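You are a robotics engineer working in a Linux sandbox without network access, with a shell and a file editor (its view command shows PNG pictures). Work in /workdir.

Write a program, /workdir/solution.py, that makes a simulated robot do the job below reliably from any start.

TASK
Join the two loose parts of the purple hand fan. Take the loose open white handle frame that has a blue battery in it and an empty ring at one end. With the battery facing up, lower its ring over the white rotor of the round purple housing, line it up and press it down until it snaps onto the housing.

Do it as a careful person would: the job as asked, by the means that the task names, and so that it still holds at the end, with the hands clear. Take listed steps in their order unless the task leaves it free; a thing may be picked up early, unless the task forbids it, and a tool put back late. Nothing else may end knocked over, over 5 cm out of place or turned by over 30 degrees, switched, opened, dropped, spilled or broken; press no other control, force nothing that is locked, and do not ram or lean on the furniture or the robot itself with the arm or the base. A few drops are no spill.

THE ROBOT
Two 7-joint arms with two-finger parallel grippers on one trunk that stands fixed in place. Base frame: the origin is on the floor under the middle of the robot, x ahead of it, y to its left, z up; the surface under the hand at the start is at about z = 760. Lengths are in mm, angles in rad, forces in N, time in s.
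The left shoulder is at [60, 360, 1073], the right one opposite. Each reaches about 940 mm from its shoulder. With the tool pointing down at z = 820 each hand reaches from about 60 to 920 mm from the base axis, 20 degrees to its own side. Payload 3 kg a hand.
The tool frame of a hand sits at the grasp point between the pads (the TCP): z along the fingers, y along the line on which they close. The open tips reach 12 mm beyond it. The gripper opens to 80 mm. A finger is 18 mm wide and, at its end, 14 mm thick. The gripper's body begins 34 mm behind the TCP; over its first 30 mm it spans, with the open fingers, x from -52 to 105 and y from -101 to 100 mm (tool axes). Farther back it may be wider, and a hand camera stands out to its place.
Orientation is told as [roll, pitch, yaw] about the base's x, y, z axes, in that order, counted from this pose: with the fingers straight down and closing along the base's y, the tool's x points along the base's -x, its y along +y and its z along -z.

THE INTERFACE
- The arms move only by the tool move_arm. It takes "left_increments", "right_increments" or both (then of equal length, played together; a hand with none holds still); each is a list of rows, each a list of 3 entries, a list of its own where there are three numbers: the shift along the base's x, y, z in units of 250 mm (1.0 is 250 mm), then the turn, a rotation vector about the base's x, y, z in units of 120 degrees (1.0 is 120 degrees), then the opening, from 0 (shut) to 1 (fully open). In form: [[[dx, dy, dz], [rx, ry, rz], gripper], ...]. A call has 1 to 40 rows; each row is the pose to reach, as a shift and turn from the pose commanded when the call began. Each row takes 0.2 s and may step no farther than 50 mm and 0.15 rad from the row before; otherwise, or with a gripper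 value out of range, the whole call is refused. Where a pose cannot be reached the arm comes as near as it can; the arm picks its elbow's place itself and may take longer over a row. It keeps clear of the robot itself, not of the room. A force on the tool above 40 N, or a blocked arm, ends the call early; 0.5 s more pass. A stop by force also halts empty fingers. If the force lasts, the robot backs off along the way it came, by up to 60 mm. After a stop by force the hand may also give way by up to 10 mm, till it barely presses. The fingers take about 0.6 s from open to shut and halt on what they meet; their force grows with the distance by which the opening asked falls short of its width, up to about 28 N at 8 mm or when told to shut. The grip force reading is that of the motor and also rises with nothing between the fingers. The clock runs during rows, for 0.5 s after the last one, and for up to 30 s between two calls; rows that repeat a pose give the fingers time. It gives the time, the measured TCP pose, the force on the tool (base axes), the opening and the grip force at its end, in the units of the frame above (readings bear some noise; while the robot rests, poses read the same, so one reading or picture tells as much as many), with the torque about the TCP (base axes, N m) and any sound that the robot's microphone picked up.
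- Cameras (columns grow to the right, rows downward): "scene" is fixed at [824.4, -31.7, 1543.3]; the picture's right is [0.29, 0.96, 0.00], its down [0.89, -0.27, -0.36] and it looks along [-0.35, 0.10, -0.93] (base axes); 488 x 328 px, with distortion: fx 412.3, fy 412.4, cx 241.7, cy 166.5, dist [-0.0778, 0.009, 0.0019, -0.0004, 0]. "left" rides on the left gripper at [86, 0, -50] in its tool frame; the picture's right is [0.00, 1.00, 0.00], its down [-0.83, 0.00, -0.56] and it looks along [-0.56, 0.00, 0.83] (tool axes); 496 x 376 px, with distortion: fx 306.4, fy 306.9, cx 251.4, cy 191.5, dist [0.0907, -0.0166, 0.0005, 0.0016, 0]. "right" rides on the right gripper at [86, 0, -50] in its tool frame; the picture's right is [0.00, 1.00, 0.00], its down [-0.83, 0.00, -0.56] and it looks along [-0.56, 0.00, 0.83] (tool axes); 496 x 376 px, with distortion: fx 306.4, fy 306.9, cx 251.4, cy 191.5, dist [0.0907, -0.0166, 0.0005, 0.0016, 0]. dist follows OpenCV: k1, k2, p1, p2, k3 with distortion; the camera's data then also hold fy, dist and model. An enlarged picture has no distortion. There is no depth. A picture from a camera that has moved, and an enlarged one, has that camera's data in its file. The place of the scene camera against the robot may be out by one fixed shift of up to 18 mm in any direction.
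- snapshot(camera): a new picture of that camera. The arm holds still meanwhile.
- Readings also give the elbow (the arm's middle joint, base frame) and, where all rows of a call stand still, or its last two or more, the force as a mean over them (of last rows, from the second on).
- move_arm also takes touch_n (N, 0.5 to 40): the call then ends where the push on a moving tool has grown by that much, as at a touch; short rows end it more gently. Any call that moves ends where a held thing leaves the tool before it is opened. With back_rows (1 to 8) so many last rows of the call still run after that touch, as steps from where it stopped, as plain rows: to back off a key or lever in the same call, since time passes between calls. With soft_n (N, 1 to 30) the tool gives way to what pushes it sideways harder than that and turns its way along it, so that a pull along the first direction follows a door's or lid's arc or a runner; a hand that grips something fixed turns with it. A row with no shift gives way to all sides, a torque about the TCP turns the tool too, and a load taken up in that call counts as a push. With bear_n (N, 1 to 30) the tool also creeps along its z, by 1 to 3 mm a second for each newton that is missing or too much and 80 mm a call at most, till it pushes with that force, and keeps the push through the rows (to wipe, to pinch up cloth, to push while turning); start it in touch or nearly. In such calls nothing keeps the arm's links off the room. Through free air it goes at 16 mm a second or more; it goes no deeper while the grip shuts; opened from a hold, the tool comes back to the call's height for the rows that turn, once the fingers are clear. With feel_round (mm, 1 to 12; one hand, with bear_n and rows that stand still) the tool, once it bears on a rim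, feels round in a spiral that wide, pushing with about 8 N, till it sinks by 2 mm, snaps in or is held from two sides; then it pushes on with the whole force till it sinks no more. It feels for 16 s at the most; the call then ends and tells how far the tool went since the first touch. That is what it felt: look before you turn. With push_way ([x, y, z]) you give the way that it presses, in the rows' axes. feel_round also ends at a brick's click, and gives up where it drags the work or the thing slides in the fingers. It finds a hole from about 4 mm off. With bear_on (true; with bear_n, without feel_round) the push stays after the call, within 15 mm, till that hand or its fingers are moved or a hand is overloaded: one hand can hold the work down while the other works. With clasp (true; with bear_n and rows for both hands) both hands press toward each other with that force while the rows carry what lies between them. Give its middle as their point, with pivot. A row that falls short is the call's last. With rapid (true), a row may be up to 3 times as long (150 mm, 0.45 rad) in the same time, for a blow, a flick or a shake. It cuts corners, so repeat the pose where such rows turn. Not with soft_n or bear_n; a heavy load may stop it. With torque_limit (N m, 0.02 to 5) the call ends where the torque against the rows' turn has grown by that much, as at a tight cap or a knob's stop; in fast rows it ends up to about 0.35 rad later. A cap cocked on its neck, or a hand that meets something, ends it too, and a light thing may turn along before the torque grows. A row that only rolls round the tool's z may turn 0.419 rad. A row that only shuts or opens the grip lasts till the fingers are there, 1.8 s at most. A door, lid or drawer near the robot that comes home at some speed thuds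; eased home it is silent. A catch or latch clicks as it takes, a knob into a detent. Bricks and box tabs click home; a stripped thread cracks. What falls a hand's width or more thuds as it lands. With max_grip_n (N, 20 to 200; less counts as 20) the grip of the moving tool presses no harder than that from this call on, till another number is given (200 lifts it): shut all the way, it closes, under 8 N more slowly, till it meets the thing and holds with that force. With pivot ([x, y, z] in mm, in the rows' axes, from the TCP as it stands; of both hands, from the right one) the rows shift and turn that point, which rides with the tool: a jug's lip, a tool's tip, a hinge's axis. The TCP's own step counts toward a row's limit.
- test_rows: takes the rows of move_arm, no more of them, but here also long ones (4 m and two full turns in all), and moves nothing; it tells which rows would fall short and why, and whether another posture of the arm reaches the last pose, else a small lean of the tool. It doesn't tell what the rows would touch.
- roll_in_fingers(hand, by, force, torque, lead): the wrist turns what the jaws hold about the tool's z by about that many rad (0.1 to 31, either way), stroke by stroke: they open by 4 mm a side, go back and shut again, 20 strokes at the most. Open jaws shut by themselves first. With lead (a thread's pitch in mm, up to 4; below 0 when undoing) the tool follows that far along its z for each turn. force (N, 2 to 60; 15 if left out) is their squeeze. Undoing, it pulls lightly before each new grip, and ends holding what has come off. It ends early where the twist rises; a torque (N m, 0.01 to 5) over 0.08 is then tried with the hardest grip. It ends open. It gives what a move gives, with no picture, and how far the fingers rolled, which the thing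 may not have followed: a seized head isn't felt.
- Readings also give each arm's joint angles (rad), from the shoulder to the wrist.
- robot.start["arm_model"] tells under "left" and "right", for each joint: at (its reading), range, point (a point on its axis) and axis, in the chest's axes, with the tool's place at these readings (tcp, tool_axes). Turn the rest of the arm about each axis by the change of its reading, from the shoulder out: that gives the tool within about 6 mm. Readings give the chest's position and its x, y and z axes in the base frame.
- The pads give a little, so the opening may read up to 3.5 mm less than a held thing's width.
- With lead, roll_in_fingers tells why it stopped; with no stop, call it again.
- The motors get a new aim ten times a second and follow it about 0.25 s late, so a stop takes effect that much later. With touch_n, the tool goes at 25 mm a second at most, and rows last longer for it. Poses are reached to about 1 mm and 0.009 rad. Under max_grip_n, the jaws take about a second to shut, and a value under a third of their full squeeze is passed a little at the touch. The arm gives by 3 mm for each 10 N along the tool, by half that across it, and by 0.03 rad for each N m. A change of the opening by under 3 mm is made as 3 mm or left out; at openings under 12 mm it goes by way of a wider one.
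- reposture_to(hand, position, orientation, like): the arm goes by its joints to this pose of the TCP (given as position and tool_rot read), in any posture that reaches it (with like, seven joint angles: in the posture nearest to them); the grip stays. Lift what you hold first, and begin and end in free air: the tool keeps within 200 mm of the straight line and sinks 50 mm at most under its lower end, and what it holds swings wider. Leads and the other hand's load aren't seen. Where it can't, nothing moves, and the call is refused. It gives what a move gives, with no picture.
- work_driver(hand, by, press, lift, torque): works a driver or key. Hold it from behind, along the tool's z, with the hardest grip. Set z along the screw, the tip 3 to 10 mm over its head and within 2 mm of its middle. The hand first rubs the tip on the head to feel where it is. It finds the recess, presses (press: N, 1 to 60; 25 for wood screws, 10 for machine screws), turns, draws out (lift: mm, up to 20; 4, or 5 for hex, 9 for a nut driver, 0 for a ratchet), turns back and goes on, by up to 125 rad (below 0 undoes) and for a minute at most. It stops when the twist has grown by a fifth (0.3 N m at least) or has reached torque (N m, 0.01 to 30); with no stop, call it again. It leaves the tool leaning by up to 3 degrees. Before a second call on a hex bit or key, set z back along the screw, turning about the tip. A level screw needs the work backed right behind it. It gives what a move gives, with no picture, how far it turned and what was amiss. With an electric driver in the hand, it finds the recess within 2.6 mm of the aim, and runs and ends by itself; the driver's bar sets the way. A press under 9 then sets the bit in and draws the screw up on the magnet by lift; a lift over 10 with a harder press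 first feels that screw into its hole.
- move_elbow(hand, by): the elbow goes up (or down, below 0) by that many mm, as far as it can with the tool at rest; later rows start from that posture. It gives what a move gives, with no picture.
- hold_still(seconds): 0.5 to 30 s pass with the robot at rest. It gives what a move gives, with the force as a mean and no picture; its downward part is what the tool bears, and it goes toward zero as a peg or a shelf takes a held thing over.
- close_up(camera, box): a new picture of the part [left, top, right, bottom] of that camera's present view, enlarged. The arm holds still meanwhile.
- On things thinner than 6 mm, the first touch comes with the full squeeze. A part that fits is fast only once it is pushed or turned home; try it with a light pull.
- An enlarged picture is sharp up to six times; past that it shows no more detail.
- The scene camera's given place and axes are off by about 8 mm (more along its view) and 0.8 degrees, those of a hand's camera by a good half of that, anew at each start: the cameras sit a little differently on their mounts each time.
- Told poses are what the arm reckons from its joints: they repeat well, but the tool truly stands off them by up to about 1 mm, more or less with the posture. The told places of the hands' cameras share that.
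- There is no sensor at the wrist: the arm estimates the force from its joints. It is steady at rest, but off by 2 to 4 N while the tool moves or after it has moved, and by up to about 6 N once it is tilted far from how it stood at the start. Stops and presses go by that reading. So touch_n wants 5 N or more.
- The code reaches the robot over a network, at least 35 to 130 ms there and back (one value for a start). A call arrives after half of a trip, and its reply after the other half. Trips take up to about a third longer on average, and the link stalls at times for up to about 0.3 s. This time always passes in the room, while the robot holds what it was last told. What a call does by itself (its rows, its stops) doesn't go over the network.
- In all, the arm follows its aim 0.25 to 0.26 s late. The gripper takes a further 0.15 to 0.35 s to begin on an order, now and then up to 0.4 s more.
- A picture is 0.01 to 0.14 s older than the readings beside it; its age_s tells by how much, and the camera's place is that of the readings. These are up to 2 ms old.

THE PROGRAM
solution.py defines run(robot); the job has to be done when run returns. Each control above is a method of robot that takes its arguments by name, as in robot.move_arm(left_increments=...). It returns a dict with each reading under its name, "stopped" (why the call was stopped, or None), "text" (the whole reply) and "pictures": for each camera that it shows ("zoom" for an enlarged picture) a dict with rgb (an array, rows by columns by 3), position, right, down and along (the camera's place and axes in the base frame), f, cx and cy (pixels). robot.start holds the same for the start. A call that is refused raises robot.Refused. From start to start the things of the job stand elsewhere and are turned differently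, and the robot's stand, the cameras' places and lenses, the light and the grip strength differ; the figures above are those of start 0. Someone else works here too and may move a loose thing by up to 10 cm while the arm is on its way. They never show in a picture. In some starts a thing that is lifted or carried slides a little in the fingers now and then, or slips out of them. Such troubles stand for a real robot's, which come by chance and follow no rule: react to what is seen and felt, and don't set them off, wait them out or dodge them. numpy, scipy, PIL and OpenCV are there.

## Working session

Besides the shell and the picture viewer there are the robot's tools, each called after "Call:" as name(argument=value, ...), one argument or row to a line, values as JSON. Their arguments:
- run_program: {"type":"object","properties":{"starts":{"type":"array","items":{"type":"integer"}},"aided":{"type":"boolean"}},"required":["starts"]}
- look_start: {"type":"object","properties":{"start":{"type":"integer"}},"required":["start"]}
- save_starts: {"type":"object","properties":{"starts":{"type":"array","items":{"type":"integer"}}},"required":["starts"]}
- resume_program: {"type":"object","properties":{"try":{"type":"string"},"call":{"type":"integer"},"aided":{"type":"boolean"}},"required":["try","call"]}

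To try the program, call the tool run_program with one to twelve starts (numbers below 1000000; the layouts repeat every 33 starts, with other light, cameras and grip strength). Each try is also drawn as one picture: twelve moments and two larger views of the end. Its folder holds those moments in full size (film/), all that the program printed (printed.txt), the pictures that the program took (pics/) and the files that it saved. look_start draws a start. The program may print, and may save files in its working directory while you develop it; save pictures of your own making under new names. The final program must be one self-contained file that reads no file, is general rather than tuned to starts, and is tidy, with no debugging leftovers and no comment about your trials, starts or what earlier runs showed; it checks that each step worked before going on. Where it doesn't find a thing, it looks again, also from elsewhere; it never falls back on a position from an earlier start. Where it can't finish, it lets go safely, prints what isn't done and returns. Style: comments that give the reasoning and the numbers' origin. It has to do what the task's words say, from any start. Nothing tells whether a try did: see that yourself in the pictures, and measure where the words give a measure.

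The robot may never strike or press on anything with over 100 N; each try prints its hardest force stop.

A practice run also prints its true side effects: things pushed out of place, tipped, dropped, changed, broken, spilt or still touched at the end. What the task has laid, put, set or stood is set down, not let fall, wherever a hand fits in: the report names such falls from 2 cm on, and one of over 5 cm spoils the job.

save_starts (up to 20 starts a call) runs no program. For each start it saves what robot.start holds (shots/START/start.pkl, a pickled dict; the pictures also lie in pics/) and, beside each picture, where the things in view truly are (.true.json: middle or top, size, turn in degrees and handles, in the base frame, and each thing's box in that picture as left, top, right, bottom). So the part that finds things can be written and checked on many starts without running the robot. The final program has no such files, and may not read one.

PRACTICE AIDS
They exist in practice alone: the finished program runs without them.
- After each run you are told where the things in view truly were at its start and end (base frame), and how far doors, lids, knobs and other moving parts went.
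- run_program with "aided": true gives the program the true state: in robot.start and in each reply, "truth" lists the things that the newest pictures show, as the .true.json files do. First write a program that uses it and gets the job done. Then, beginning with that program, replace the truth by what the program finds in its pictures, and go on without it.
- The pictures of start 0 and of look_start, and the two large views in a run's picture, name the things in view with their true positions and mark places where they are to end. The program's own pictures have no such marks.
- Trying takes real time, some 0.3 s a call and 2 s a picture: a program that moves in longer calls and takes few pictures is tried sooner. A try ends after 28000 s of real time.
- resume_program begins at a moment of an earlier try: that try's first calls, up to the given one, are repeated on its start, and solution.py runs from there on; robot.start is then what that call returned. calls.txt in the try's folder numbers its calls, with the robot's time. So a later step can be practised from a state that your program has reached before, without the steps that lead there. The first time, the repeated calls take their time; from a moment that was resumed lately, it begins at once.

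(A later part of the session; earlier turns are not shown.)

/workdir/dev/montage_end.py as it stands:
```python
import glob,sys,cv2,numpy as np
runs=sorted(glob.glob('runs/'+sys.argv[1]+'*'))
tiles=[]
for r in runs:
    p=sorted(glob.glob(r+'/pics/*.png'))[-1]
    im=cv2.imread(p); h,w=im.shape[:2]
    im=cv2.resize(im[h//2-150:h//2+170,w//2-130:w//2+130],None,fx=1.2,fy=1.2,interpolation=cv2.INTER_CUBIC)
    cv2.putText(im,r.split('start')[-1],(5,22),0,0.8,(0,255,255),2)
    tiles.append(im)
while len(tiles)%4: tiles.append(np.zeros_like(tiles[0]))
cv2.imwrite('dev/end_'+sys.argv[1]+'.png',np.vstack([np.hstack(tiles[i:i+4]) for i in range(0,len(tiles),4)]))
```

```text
start 283: the program ran to its end; ended at 234 s after 109 calls; force stops 0; side effects: none; picture: runs/118_start283/film.png
truly, at the start (base frame, mm): motor housing middle [747.0, -46.0, 773.0], turned 169.0 degrees; square hanging loop middle [664.0, -191.0, 761.0], turned 159.0 degrees; screw tray middle [705.0, -373.0, 773.0], turned -129.0 degrees; small screw middle [565.0, -407.0, 761.0], turned -109.0 degrees; small screw middle [587.0, -421.0, 761.0], turned -94.0 degrees; small screw middle [571.0, -416.0, 761.0], turned 28.0 degrees; screw tray middle [780.0, -325.0, 773.0], turned -131.0 degrees; small screw middle [566.0, -416.0, 761.0], turned 71.0 degrees; small screw middle [579.0, -422.0, 761.0], turned -67.0 degrees; small screw middle [573.0, -423.0, 761.0], turned 142.0 degrees; small screw middle [590.0, -432.0, 761.0], turned 91.0 degrees; small screw middle [574.0, -428.0, 761.0], turned -6.0 degrees; small screw middle [562.0, -423.0, 761.0], turned -23.0 degrees; small screw middle [581.0, -433.0, 761.0], turned 81.0 degrees; small screw middle [597.0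, -437.0, 761.0], turned -124.0 degrees; small screw middle [563.0, -427.0, 761.0], turned 150.0 degrees
truly, at the end (base frame, mm): motor housing middle [757.0, -37.0, 776.0], turned 160.0 degrees; driver bit middle [574.0, -524.0, 778.0], turned to 0.0 degrees (shut 0.0, open 360.0); electric screwdriver middle [475.0, -475.0, 778.0], turned -116.0 degrees; small screw middle [591.0, -453.0, 761.0], turned -149.0 degrees; small screw middle [591.0, -447.0, 761.0], turned 141.0 degrees; small screw middle [567.0, -436.0, 761.0], turned -166.0 degrees; small screw middle [597.0, -437.0, 761.0], turned -124.0 degrees; small screw middle [559.0, -437.0, 761.0], turned 126.0 degrees; small screw middle [581.0, -433.0, 761.0], turned 81.0 degrees; small screw middle [590.0, -432.0, 761.0], turned 91.0 degrees; small screw middle [561.0, -430.0, 761.0], turned -26.0 degrees; small screw middle [574.0, -428.0, 761.0], turned -6.0 degrees; small screw middle [563.0, -427.0, 761.0], turned 150.0 degrees; small screw middle [579.0, -422.0, 761.0], turned -67.0 degrees; small screw middle [573.0, -423.0, 761.0], turned 142.0 degrees; small screw middle [562.0, -423.0, 761.0], turned -23.0 degrees
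truly, parts that move: fan rotor turns from 0 (shut) to 360 (open) degrees: 0 at the start, 0 to 0 on the way, 0 at the end; fan button slides from 0 (shut) to 1 (open) mm: -0 at the start, -0 to -0 on the way, -0 at the end; fan rotor turns from 0 (shut) to 360 (open) degrees: -0 at the start, -0 to -0 on the way, -0 at the end; long carton flap turns from 0 (shut) to 180 (open) degrees: 215.6 at the start, 215.6 to 215.6 on the way, 215.6 at the end; fan rotor turns from 0 (shut) to 360 (open) degrees: 0 at the start, 0 to 0 on the way, 0 at the end; fan rotor turns from 0 (shut) to 360 (open) degrees: 0 at the start, 0 to 0 on the way, -0 at the end; fan rotor turns from 0 (shut) to 360 (open) degrees: 0 at the start, 0 to 0 on the way, 0 at the end; outer carton flap turns from 0 (shut) to 180 (open) degrees: 213.6 at the start, 213.6 to 213.6 on the way, 213.6 at the end
Trouble: the left arm was stopped: stopped in row 4 (left hand): the held thing left the tool; the commanded pose is now the measured one.
The frame is snapped onto the housing.

start 284: the program ran to its end; ended at 253 s after 135 calls; force stops 0; side effects: none; picture: runs/118_start284/film.png
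truly, at the start (base frame, mm): motor housing middle [586.0, 186.0, 773.0], turned -95.0 degrees; driver lever middle [631.0, -47.0, 802.0], turned to -0.0 degrees (shut 0.0, open 7.0); direction slide middle [572.0, -67.0, 799.0], slid to 0.0 (shut 0.0, open 6.0); battery cell middle [466.0, 570.0, 772.0], turned -90.0 degrees; electric screwdriver middle [622.0, -50.0, 778.0], turned -71.0 degrees; handle frame middle [501.0, 570.0, 771.0], turned -90.0 degrees; fan rotor middle [586.0, 186.0, 793.0], turned to 0.0 degrees (shut 0.0, open 360.0); driver bit middle [727.0, -15.0, 778.0], turned to 0.0 degrees (shut 0.0, open 360.0); motor lead middle [545.0, 182.0, 775.0]; motor plug middle [528.0, 167.0, 763.0], turned -107.0 degrees; round hanging loop middle [620.0, 511.0, 769.0], turned -70.0 degrees; cooling plate middle [566.0, 227.0, 762.0], turned -161.0 degrees; rear shell middle [596.0, -224.0, 793.0], turned -86.0 degrees; screw tray middle [712.0, 185.0, 773.0], turned -84.0 degrees; square hanging loop middle [555.0, 284.0, 761.0], turned -156.0 degrees; fan rotor middle [646.0, -220.0, 796.0], turned to -0.0 degrees (shut 0.0, open 360.0)
truly, at the end (base frame, mm): motor housing middle [586.0, 185.0, 776.0], turned -96.0 degrees; packed fan box middle [575.0, -605.0, 799.0], turned -90.0 degrees; rear shell middle [599.0, -498.0, 779.0], turned -92.0 degrees; box lid middle [575.0, -761.0, 881.0], turned to 100.0 degrees (shut 0.0, open 170.0); round hanging loop middle [620.0, 511.0, 769.0], turned -70.0 degrees; rear shell middle [702.0, 541.0, 793.0], turned -70.0 degrees; fan rotor middle [636.0, -420.0, 796.0], turned to 0.0 degrees (shut 0.0, open 360.0); fan button middle [601.0, -439.0, 780.0], slid to -0.0 (shut 0.0, open 1.0); motor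 lead middle [602.0, -423.0, 787.0]; handle frame middle [702.0, 541.0, 781.0], turned -70.0 degrees; motor plug middle [593.0, -415.0, 784.0], turned -88.0 degrees; battery cell middle [551.0, -423.0, 777.0], turned -88.0 degrees; handle frame middle [586.0, -422.0, 781.0], turned -88.0 degrees; rubber stamp middle [735.0, -585.0, 798.0], turned -90.0 degrees; empty fan box middle [575.0, -715.0, 799.0], turned -90.0 degrees; open hand fan middle [638.0, -420.0, 776.0], turned -88.0 degrees
truly, parts that move: driver lever turns from 0 (shut) to 7 (open) degrees: -0 at the start, -0 to -0 on the way, -0 at the end; direction slide slides from 0 (shut) to 6 (open) mm: 0 at the start, 0 to 0 on the way, 0 at the end; fan rotor turns from 0 (shut) to 360 (open) degrees: 0 at the start, 0 to 0 on the way, 0 at the end; driver bit turns from 0 (shut) to 360 (open) degrees: 0 at the start, 0 to 0 on the way, 0 at the end; fan rotor turns from 0 (shut) to 360 (open) degrees: -0 at the start, -0 to -0 on the way, -0 at the end; fan rotor turns from 0 (shut) to 360 (open) degrees: 0 at the start, 0 to 0.4 on the way, 0 at the end; fan button slides from 0 (shut) to 1 (open) mm: -0 at the start, -0 to -0 on the way, -0 at the end; fan rotor turns from 0 (shut) to 360 (open) degrees: -0 at the start, -0 to -0 on the way, -0 at the end
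Trouble: the left arm was stopped: stopped in row 8 (left hand): the held thing left the tool; the commanded pose is now the measured one.
Trouble: the left arm was stopped: stopped in row 6 (left hand): the held thing left the tool; the commanded pose is now the measured one.
The frame is snapped onto the housing.

start 285: the program ran to its end; ended at 149 s after 69 calls; force stops 0; side effects: none; picture: runs/118_start285/film.png
truly, at the start (base frame, mm): motor housing middle [817.0, -214.0, 773.0], turned -113.0 degrees; small screw middle [515.0, -414.0, 761.0], turned 16.0 degrees; small screw middle [521.0, -438.0, 761.0], turned 36.0 degrees; small screw middle [529.0, -442.0, 761.0], turned -109.0 degrees; small screw middle [525.0, -444.0, 761.0], turned -123.0 degrees; small screw middle [505.0, -445.0, 761.0], turned -159.0 degrees; small screw middle [530.0, -451.0, 761.0], turned 71.0 degrees; small screw middle [536.0, -452.0, 761.0], turned 28.0 degrees; small screw middle [518.0, -451.0, 761.0], turned -118.0 degrees; small screw middle [523.0, -453.0, 761.0], turned 50.0 degrees; small screw middle [537.0, -458.0, 761.0], turned 142.0 degrees; small screw middle [527.0, -458.0, 761.0], turned -23.0 degrees; small screw middle [504.0, -459.0, 761.0], turned 36.0 degrees; small screw middle [518.0, -462.0, 761.0], turned 115.0 degrees; small screw middle [527.0, -463.0, 761.0], turned 150.0 degrees; small screw middle [538.0, -464.0, 761.0], turned -6.0 degrees
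truly, at the end (base frame, mm): motor housing middle [817.0, -213.0, 776.0], turned -113.0 degrees; driver bit middle [539.0, -559.0, 778.0], turned to 0.0 degrees (shut 0.0, open 360.0); driver lever middle [448.0, -514.0, 802.0], turned to -0.0 degrees (shut 0.0, open 7.0); small screw middle [556.0, -489.0, 761.0], turned -149.0 degrees; small screw middle [556.0, -482.0, 761.0], turned 141.0 degrees; small screw middle [562.0, -472.0, 761.0], turned -124.0 degrees; small screw middle [554.0, -468.0, 761.0], turned 91.0 degrees; small screw middle [545.0, -469.0, 761.0], turned 81.0 degrees; small screw middle [552.0, -456.0, 761.0], turned -94.0 degrees; small screw middle [544.0, -457.0, 761.0], turned -67.0 degrees; electric screwdriver middle [440.0, -510.0, 778.0], turned -116.0 degrees; screw tray middle [670.0, -408.0, 773.0], turned -129.0 degrees; air speed tester middle [492.0, -786.0, 778.0], turned -135.0 degrees; fan rotor middle [336.0, -648.0, 796.0], turned to -0.0 degrees (shut 0.0, open 360.0); vane wheel middle [560.0, -800.0, 783.0], turned to 0.0 degrees (shut 0.0, open 360.0); rear shell middle [299.0, -615.0, 793.0], turned -131.0 degrees
truly, parts that move: fan rotor turns from 0 (shut) to 360 (open) degrees: 0 at the start, -0.1 to 0 on the way, -0.1 at the end; fan rotor turns from 0 (shut) to 360 (open) degrees: -0 at the start, -0 to -0 on the way, -0 at the end; fan button slides from 0 (shut) to 1 (open) mm: -0 at the start, -0 to -0 on the way, -0 at the end; driver bit turns from 0 (shut) to 360 (open) degrees: 0 at the start, 0 to 0 on the way, 0 at the end; driver lever turns from 0 (shut) to 7 (open) degrees: -0 at the start, -0 to -0 on the way, -0 at the end; fan rotor turns from 0 (shut) to 360 (open) degrees: -0 at the start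, -0 to -0 on the way, -0 at the end; fan rotor turns from 0 (shut) to 360 (open) degrees: -0 at the start, -0 to -0 on the way, -0 at the end; fan rotor turns from 0 (shut) to 360 (open) degrees: 0 at the start, -0.2 to 0 on the way, -0 at the end
The frame is snapped onto the housing.

start 286: the program ran to its end; ended at 120 s after 58 calls; force stops 0; side effects: none; picture: runs/118_start286/film.png
truly, at the start (base frame, mm): motor housing middle [791.0, -320.0, 773.0], turned 83.0 degrees; small screw middle [479.0, -450.0, 761.0], turned 16.0 degrees; small screw middle [486.0, -473.0, 761.0], turned 36.0 degrees; small screw middle [494.0, -477.0, 761.0], turned -109.0 degrees; small screw middle [490.0, -479.0, 761.0], turned -123.0 degrees; small screw middle [470.0, -480.0, 761.0], turned -159.0 degrees; small screw middle [482.0, -486.0, 761.0], turned -118.0 degrees; small screw middle [495.0, -487.0, 761.0], turned 71.0 degrees; small screw middle [488.0, -488.0, 761.0], turned 50.0 degrees; small screw middle [500.0, -487.0, 761.0], turned 28.0 degrees; small screw middle [469.0, -494.0, 761.0], turned 36.0 degrees; small screw middle [491.0, -494.0, 761.0], turned -23.0 degrees; small screw middle [502.0, -494.0, 761.0], turned 142.0 degrees; small screw middle [483.0, -497.0, 761.0], turned 115.0 degrees; small screw middle [509.0, -493.0, 761.0], turned -67.0 degrees; small screw middle [492.0, -498.0, 761.0], turned 150.0 degrees
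truly, at the end (base frame, mm): motor housing middle [792.0, -320.0, 776.0], turned 84.0 degrees; driver bit middle [504.0, -595.0, 778.0], turned to 0.0 degrees (shut 0.0, open 360.0); small screw middle [521.0, -524.0, 761.0], turned -149.0 degrees; small screw middle [526.0, -507.0, 761.0], turned -124.0 degrees; driver lever middle [413.0, -550.0, 802.0], turned to -0.0 degrees (shut 0.0, open 7.0); screw tray middle [634.0, -443.0, 773.0], turned -129.0 degrees; electric screwdriver middle [405.0, -546.0, 778.0], turned -116.0 degrees; screw tray middle [709.0, -396.0, 773.0], turned -131.0 degrees; air speed tester middle [457.0, -821.0, 778.0], turned -135.0 degrees; fan rotor middle [301.0, -683.0, 796.0], turned to -0.0 degrees (shut 0.0, open 360.0); rear shell middle [263.0, -650.0, 793.0], turned -131.0 degrees; fan rotor middle [795.0, -321.0, 796.0], turned to 0.2 degrees (shut 0.0, open 360.0); square hanging loop middle [593.0, -262.0, 761.0], turned 159.0 degrees; hand fan middle [303.0, -685.0, 776.0], turned -131.0 degrees; cooling plate middle [808.0, -361.0, 762.0], turned 20.0 degrees; cooling plate lead middle [804.0, -349.0, 767.0]
truly, parts that move: fan rotor turns from 0 (shut) to 360 (open) degrees: 0 at the start, 0 to 0 on the way, -0 at the end; fan rotor turns from 0 (shut) to 360 (open) degrees: -0 at the start, -0 to -0 on the way, -0 at the end; fan button slides from 0 (shut) to 1 (open) mm: -0 at the start, -0 to -0 on the way, -0 at the end; fan rotor turns from 0 (shut) to 360 (open) degrees: 0 at the start, 0 to 0.2 on the way, 0.2 at the end; driver bit turns from 0 (shut) to 360 (open) degrees: 0 at the start, 0 to 0 on the way, 0 at the end; driver lever turns from 0 (shut) to 7 (open) degrees: -0 at the start, -0 to -0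 on the way, -0 at the end; long carton flap turns from 0 (shut) to 180 (open) degrees: 215.6 at the start, 215.6 to 215.6 on the way, 215.6 at the end; fan rotor turns from 0 (shut) to 360 (open) degrees: -0 at the start, -0 to -0 on the way, -0 at the end
The frame is snapped onto the housing.

start 287: the program ran to its end; ended at 69 s after 36 calls; force stops 0; side effects: none; picture: runs/118_start287/film.png
truly, at the start (base frame, mm): motor housing middle [705.0, -83.0, 773.0], turned 151.0 degrees; square hanging loop middle [593.0, -262.0, 761.0], turned 159.0 degrees; screw tray middle [634.0, -443.0, 773.0], turned -129.0 degrees; screw tray middle [709.0, -396.0, 773.0], turned -131.0 degrees; small screw middle [517.0, -492.0, 761.0], turned -94.0 degrees; small screw middle [509.0, -493.0, 761.0], turned -67.0 degrees; small screw middle [519.0, -503.0, 761.0], turned 91.0 degrees; small screw middle [510.0, -504.0, 761.0], turned 81.0 degrees; small screw middle [526.0, -507.0, 761.0], turned -124.0 degrees; fan rotor middle [705.0, -83.0, 793.0], turned to 0.0 degrees (shut 0.0, open 360.0); battery cell middle [733.0, 3.0, 772.0], turned -135.0 degrees; motor plug middle [711.0, -22.0, 763.0], turned 139.0 degrees; handle frame middle [757.0, -22.0, 771.0], turned -135.0 degrees; round hanging loop middle [800.0, -147.0, 769.0], turned -115.0 degrees; motor lead middle [718.0, -44.0, 775.0]; long carton flap middle [664.0, 336.0, 648.0], turned to 215.6 degrees (shut 0.0, open 180.0)
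truly, at the end (base frame, mm): motor housing middle [706.0, -82.0, 776.0], turned 150.0 degrees; driver bit middle [504.0, -595.0, 778.0], turned to 0.0 degrees (shut 0.0, open 360.0); small screw middle [521.0, -524.0, 761.0], turned -149.0 degrees; small screw middle [526.0, -507.0, 761.0], turned -124.0 degrees; screw tray middle [634.0, -443.0, 773.0], turned -129.0 degrees; electric screwdriver middle [405.0, -546.0, 778.0], turned -116.0 degrees; screw tray middle [709.0, -396.0, 773.0], turned -131.0 degrees; rear shell middle [698.0, 587.0, 663.0], turned 135.0 degrees; air speed tester middle [457.0, -821.0, 778.0], turned -135.0 degrees; rear shell middle [676.0, 635.0, 663.0], turned -45.0 degrees; square hanging loop middle [593.0, -262.0, 761.0], turned 159.0 degrees; rear shell middle [772.0, 516.0, 663.0], turned 135.0 degrees; rear shell middle [748.0, 563.0, 663.0], turned -45.0 degrees; rear shell middle [822.0, 493.0, 663.0], turned -44.0 degrees; long carton flap middle [664.0, 336.0, 648.0], turned to 215.6 degrees (shut 0.0, open 180.0)
truly, parts that move: fan rotor turns from 0 (shut) to 360 (open) degrees: 0 at the start, 0 to 0 on the way, 0 at the end; long carton flap turns from 0 (shut) to 180 (open) degrees: 215.6 at the start, 215.6 to 215.6 on the way, 215.6 at the end; fan rotor turns from 0 (shut) to 360 (open) degrees: 0 at the start, -0.1 to 0.1 on the way, -0.1 at the end; fan button slides from 0 (shut) to 1 (open) mm: -0 at the start, -0 to -0 on the way, -0 at the end; fan rotor turns from 0 (shut) to 360 (open) degrees: -0 at the start, -0 to -0 on the way, -0 at the end; fan rotor turns from 0 (shut) to 360 (open) degrees: -0 at the start, -0 to -0 on the way, -0 at the end; driver bit turns from 0 (shut) to 360 (open) degrees: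 0 at the start, 0 to 0 on the way, 0 at the end
The frame is snapped onto the housing.
```

```bash
cd /workdir && cmp solution.py dev/final_candidate_7.py && echo same && wc -l solution.py && python dev/montage_end.py 118 && ls runs/118_start282 && cat runs/118_start282/printed.txt | head -60
```

```text
same
1760 solution.py
calls.txt
film
film.png
pics
printed.txt
solution.py
Trouble: the left arm was stopped: stopped in row 15 (left hand): the held thing left the tool; the commanded pose is now the measured one.
Trouble: the right arm was stopped: stopped in row 5 (right hand): the held thing left the tool; the commanded pose is now the measured one.
Trouble: a finger came down on something.
Trouble: a finger came down on something.
The frame is snapped onto the housing.
```

View /workdir/dev/end_118.png

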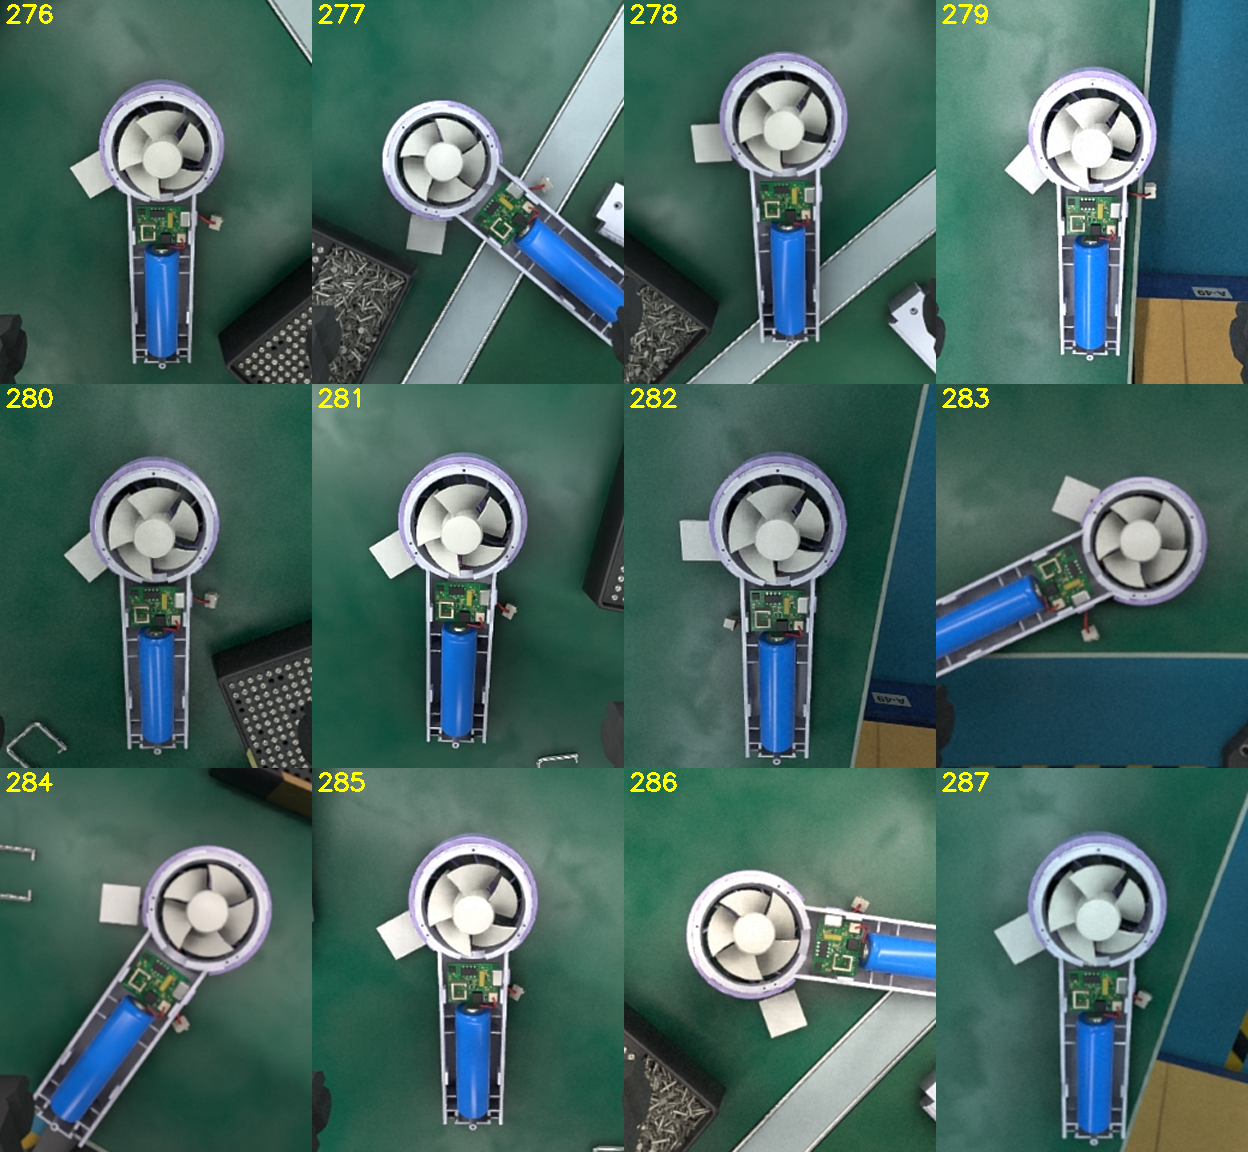

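```bash
cd /workdir && cat runs/118_start282/calls.txt | cut -c1-170 | head -150; ls runs/118_start282/pics | grep png | tr '\n' ' '
```

```text
1 3.5 s move_arm
2 7.1 s move_arm
3 7.2 s snapshot
4 8.6 s move_arm
5 8.7 s snapshot
6 10.1 s move_arm
7 10.2 s snapshot
8 12.8 s move_arm
9 12.9 s close_up
10 18.9 s move_arm
11 19.0 s close_up
12 23.8 s move_arm
13 28.0 s move_arm
14 28.1 s snapshot
15 29.3 s move_arm
16 29.4 s snapshot
17 30.6 s move_arm
18 30.8 s snapshot
19 43.5 s move_arm
20 47.3 s move_arm
21 47.4 s snapshot
22 48.5 s move_arm
23 50.8 s move_arm
24 52.8 s move_arm
25 55.2 s move_arm
26 57.2 s move_arm
27 58.8 s move_arm
28 61.5 s move_arm
29 61.6 s close_up
30 66.2 s move_arm
31 66.3 s close_up
32 70.6 s move_arm
33 75.2 s move_arm
34 77.3 s move_arm
35 77.4 s snapshot
36 81.6 s move_arm
37 81.7 s snapshot
38 89.2 s move_arm
39 90.3 s move_arm
40 92.1 s move_arm
41 94.1 s move_arm
42 99.5 s move_arm
43 103.0 s move_arm
44 104.6 s move_arm
45 106.2 s move_arm
46 111.0 s move_arm
47 115.2 s move_arm
48 115.3 s snapshot
49 116.6 s move_arm
50 116.7 s snapshot
51 117.9 s move_arm
52 118.0 s snapshot
53 120.0 s move_arm
54 120.1 s snapshot
55 125.2 s move_arm
56 125.3 s snapshot
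57 126.5 s move_arm
58 126.6 s snapshot
59 127.9 s move_arm
60 128.0 s snapshot
61 130.3 s move_arm
62 130.4 s close_up
63 134.9 s move_arm
64 135.0 s close_up
65 140.8 s move_arm
66 140.9 s snapshot
67 142.6 s move_arm
68 143.6 s move_arm
69 145.4 s move_arm
70 147.4 s move_arm
71 149.3 s move_arm
72 150.9 s move_arm
73 152.3 s move_arm
74 156.1 s move_arm
75 156.3 s snapshot
76 157.5 s move_arm
77 157.6 s snapshot
78 158.8 s move_arm
79 158.9 s snapshot
80 160.7 s move_arm
81 160.8 s snapshot
82 166.4 s move_arm
83 166.5 s snapshot
84 167.7 s move_arm
85 167.8 s snapshot
86 169.2 s move_arm
87 169.3 s snapshot
88 171.7 s move_arm
89 171.8 s close_up
90 176.3 s move_arm
91 176.4 s close_up
92 182.9 s move_arm
93 183.0 s snapshot
94 184.8 s move_arm
95 185.8 s move_arm
96 187.7 s move_arm
97 189.7 s move_arm
98 192.5 s move_arm
99 192.6 s snapshot
100 194.6 s move_arm
101 194.7 s snapshot
102 196.7 s move_arm
103 196.8 s snapshot
104 199.1 s move_arm
105 199.2 s close_up
106 203.7 s move_arm
107 203.8 s close_up
108 212.2 s move_arm
109 213.2 s move_arm
110 213.3 s snapshot
111 215.3 s move_arm
112 215.4 s snapshot
113 217.4 s move_arm
114 217.5 s snapshot
115 229.1 s move_arm
116 230.7 s move_arm
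117 230.8 s snapshot
118 232.7 s move_arm
119 233.7 s move_arm
120 235.5 s move_arm
121 237.7 s move_arm
122 241.4 s move_arm
123 241.6 s snapshot
124 242.8 s move_arm
125 242.9 s snapshot
126 244.3 s move_arm
127 244.4 s snapshot
128 246.5 s move_arm
129 246.6 s snapshot
130 253.6 s move_arm
131 256.6 s move_arm
132 258.6 s move_arm
133 264.7 s move_arm
134 268.5 s move_arm
135 271.4 s move_arm
136 273.0 s move_arm
137 274.8 s move_arm
138 277.3 s move_arm
139 279.0 s move_elbow
140 279.1 s snapshot
141 280.5 s move_arm
142 280.6 s snapshot
143 282.0 s move_arm
144 282.1 s snapshot
145 284.1 s move_arm
146 284.2 s snapshot
147 289.5 s move_arm
148 289.6 s snapshot
149 290.8 s move_arm
150 290.9 s snapshot
000_left.png 000_right.png 000_scene.png 004_right.png 006_right.png 008_right.png 011_zoom.png 014_zoom.png 018_left.png 020_left.png 022_left.png 026_right.png 036_zoom.png 039_zoom.png 044_left.png 047_left.png 062_right.png 064_right.png 066_right.png 068_right.png 071_right.png 073_right.png 075_right.png 077_zoom.png 080_zoom.png 082_right.png 093_right.png 095_right.png 097_right.png 100_right.png 102_right.png 105_right.png 107_right.png 109_zoom.png 111_zoom.png 114_right.png 120_right.png 123_right.png 125_right.png 127_zoom.png 130_zoom.png 133_right.png 136_right.png 138_right.png 142_right.png 149_right.png 151_right.png 153_right.png 155_right.png 168_right.png 170_right.png 172_right.png 174_right.png 177_right.png 179_right.png 181_right.png 183_zoom.png 185_zoom.png 187_right.png 189_right.png 192_right.png 194_right.png 202_right.png 208_right.png 212_right.png 219_right.png 
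```

View /workdir/runs/118_start282/film.png

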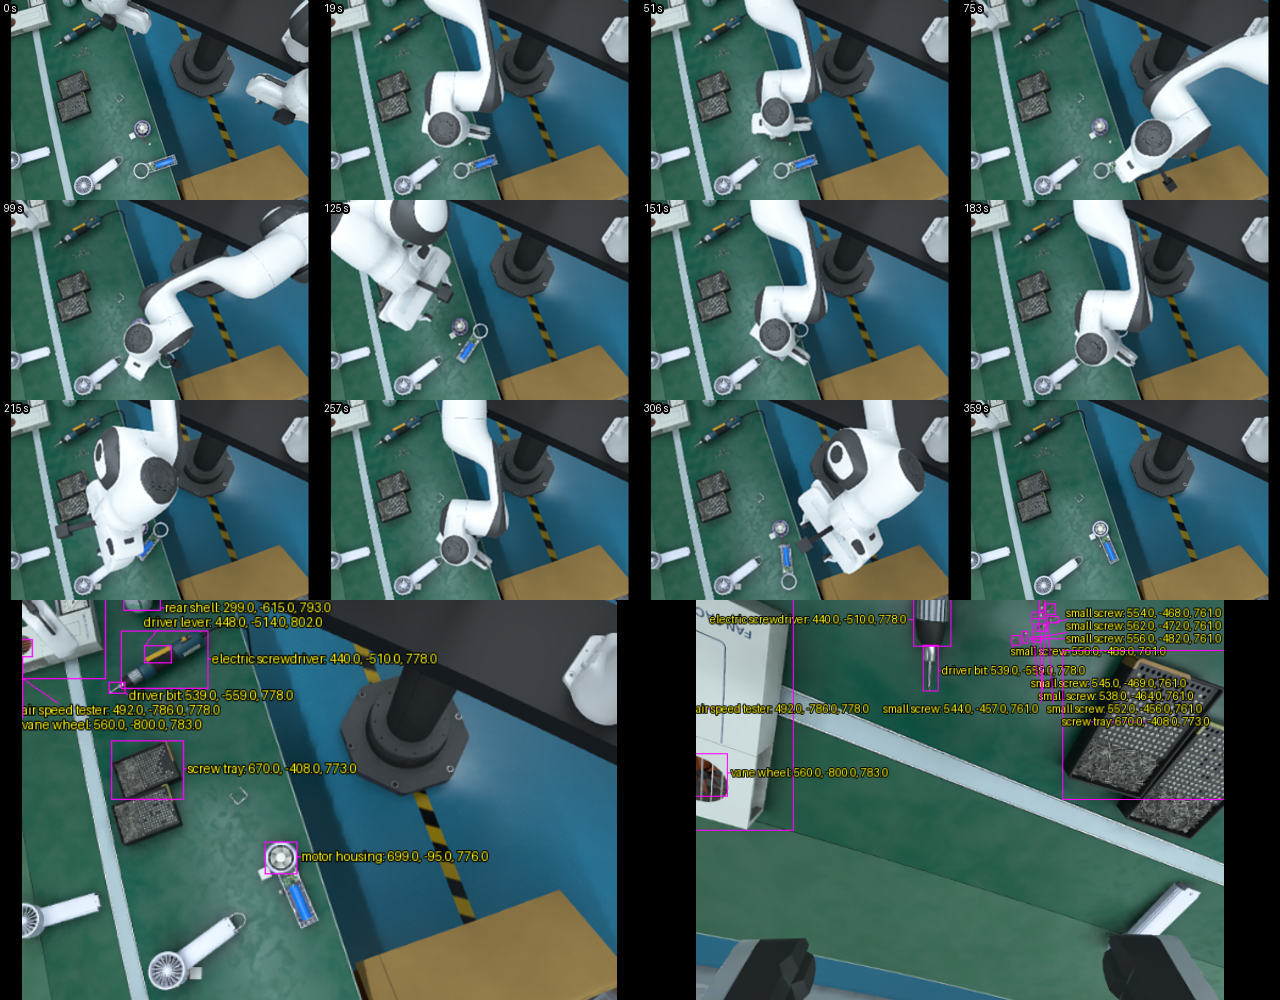

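```bash
cd /workdir && python - <<'E'
import cv2, numpy as np
names="039_zoom 077_zoom 080_zoom 082_right 109_zoom 111_zoom 114_right 127_zoom 130_zoom 142_right 183_zoom 185_zoom".split()
tiles=[]
for n in names:
    im=cv2.imread(f'runs/118_start282/pics/{n}.png')
    h,w=im.shape[:2]; s=min(400/w,330/h)
    im=cv2.resize(im,(int(w*s),int(h*s)),interpolation=cv2.INTER_AREA)
    t=np.zeros((330,400,3),np.uint8); t[:im.shape[0],:im.shape[1]]=im
    cv2.putText(t,n,(3,18),0,0.6,(0,255,255),2); tiles.append(t)
cv2.imwrite('dev/m282.png',np.vstack([np.hstack(tiles[i:i+4]) for i in range(0,12,4)]))
E
```

```text
(no output)
```

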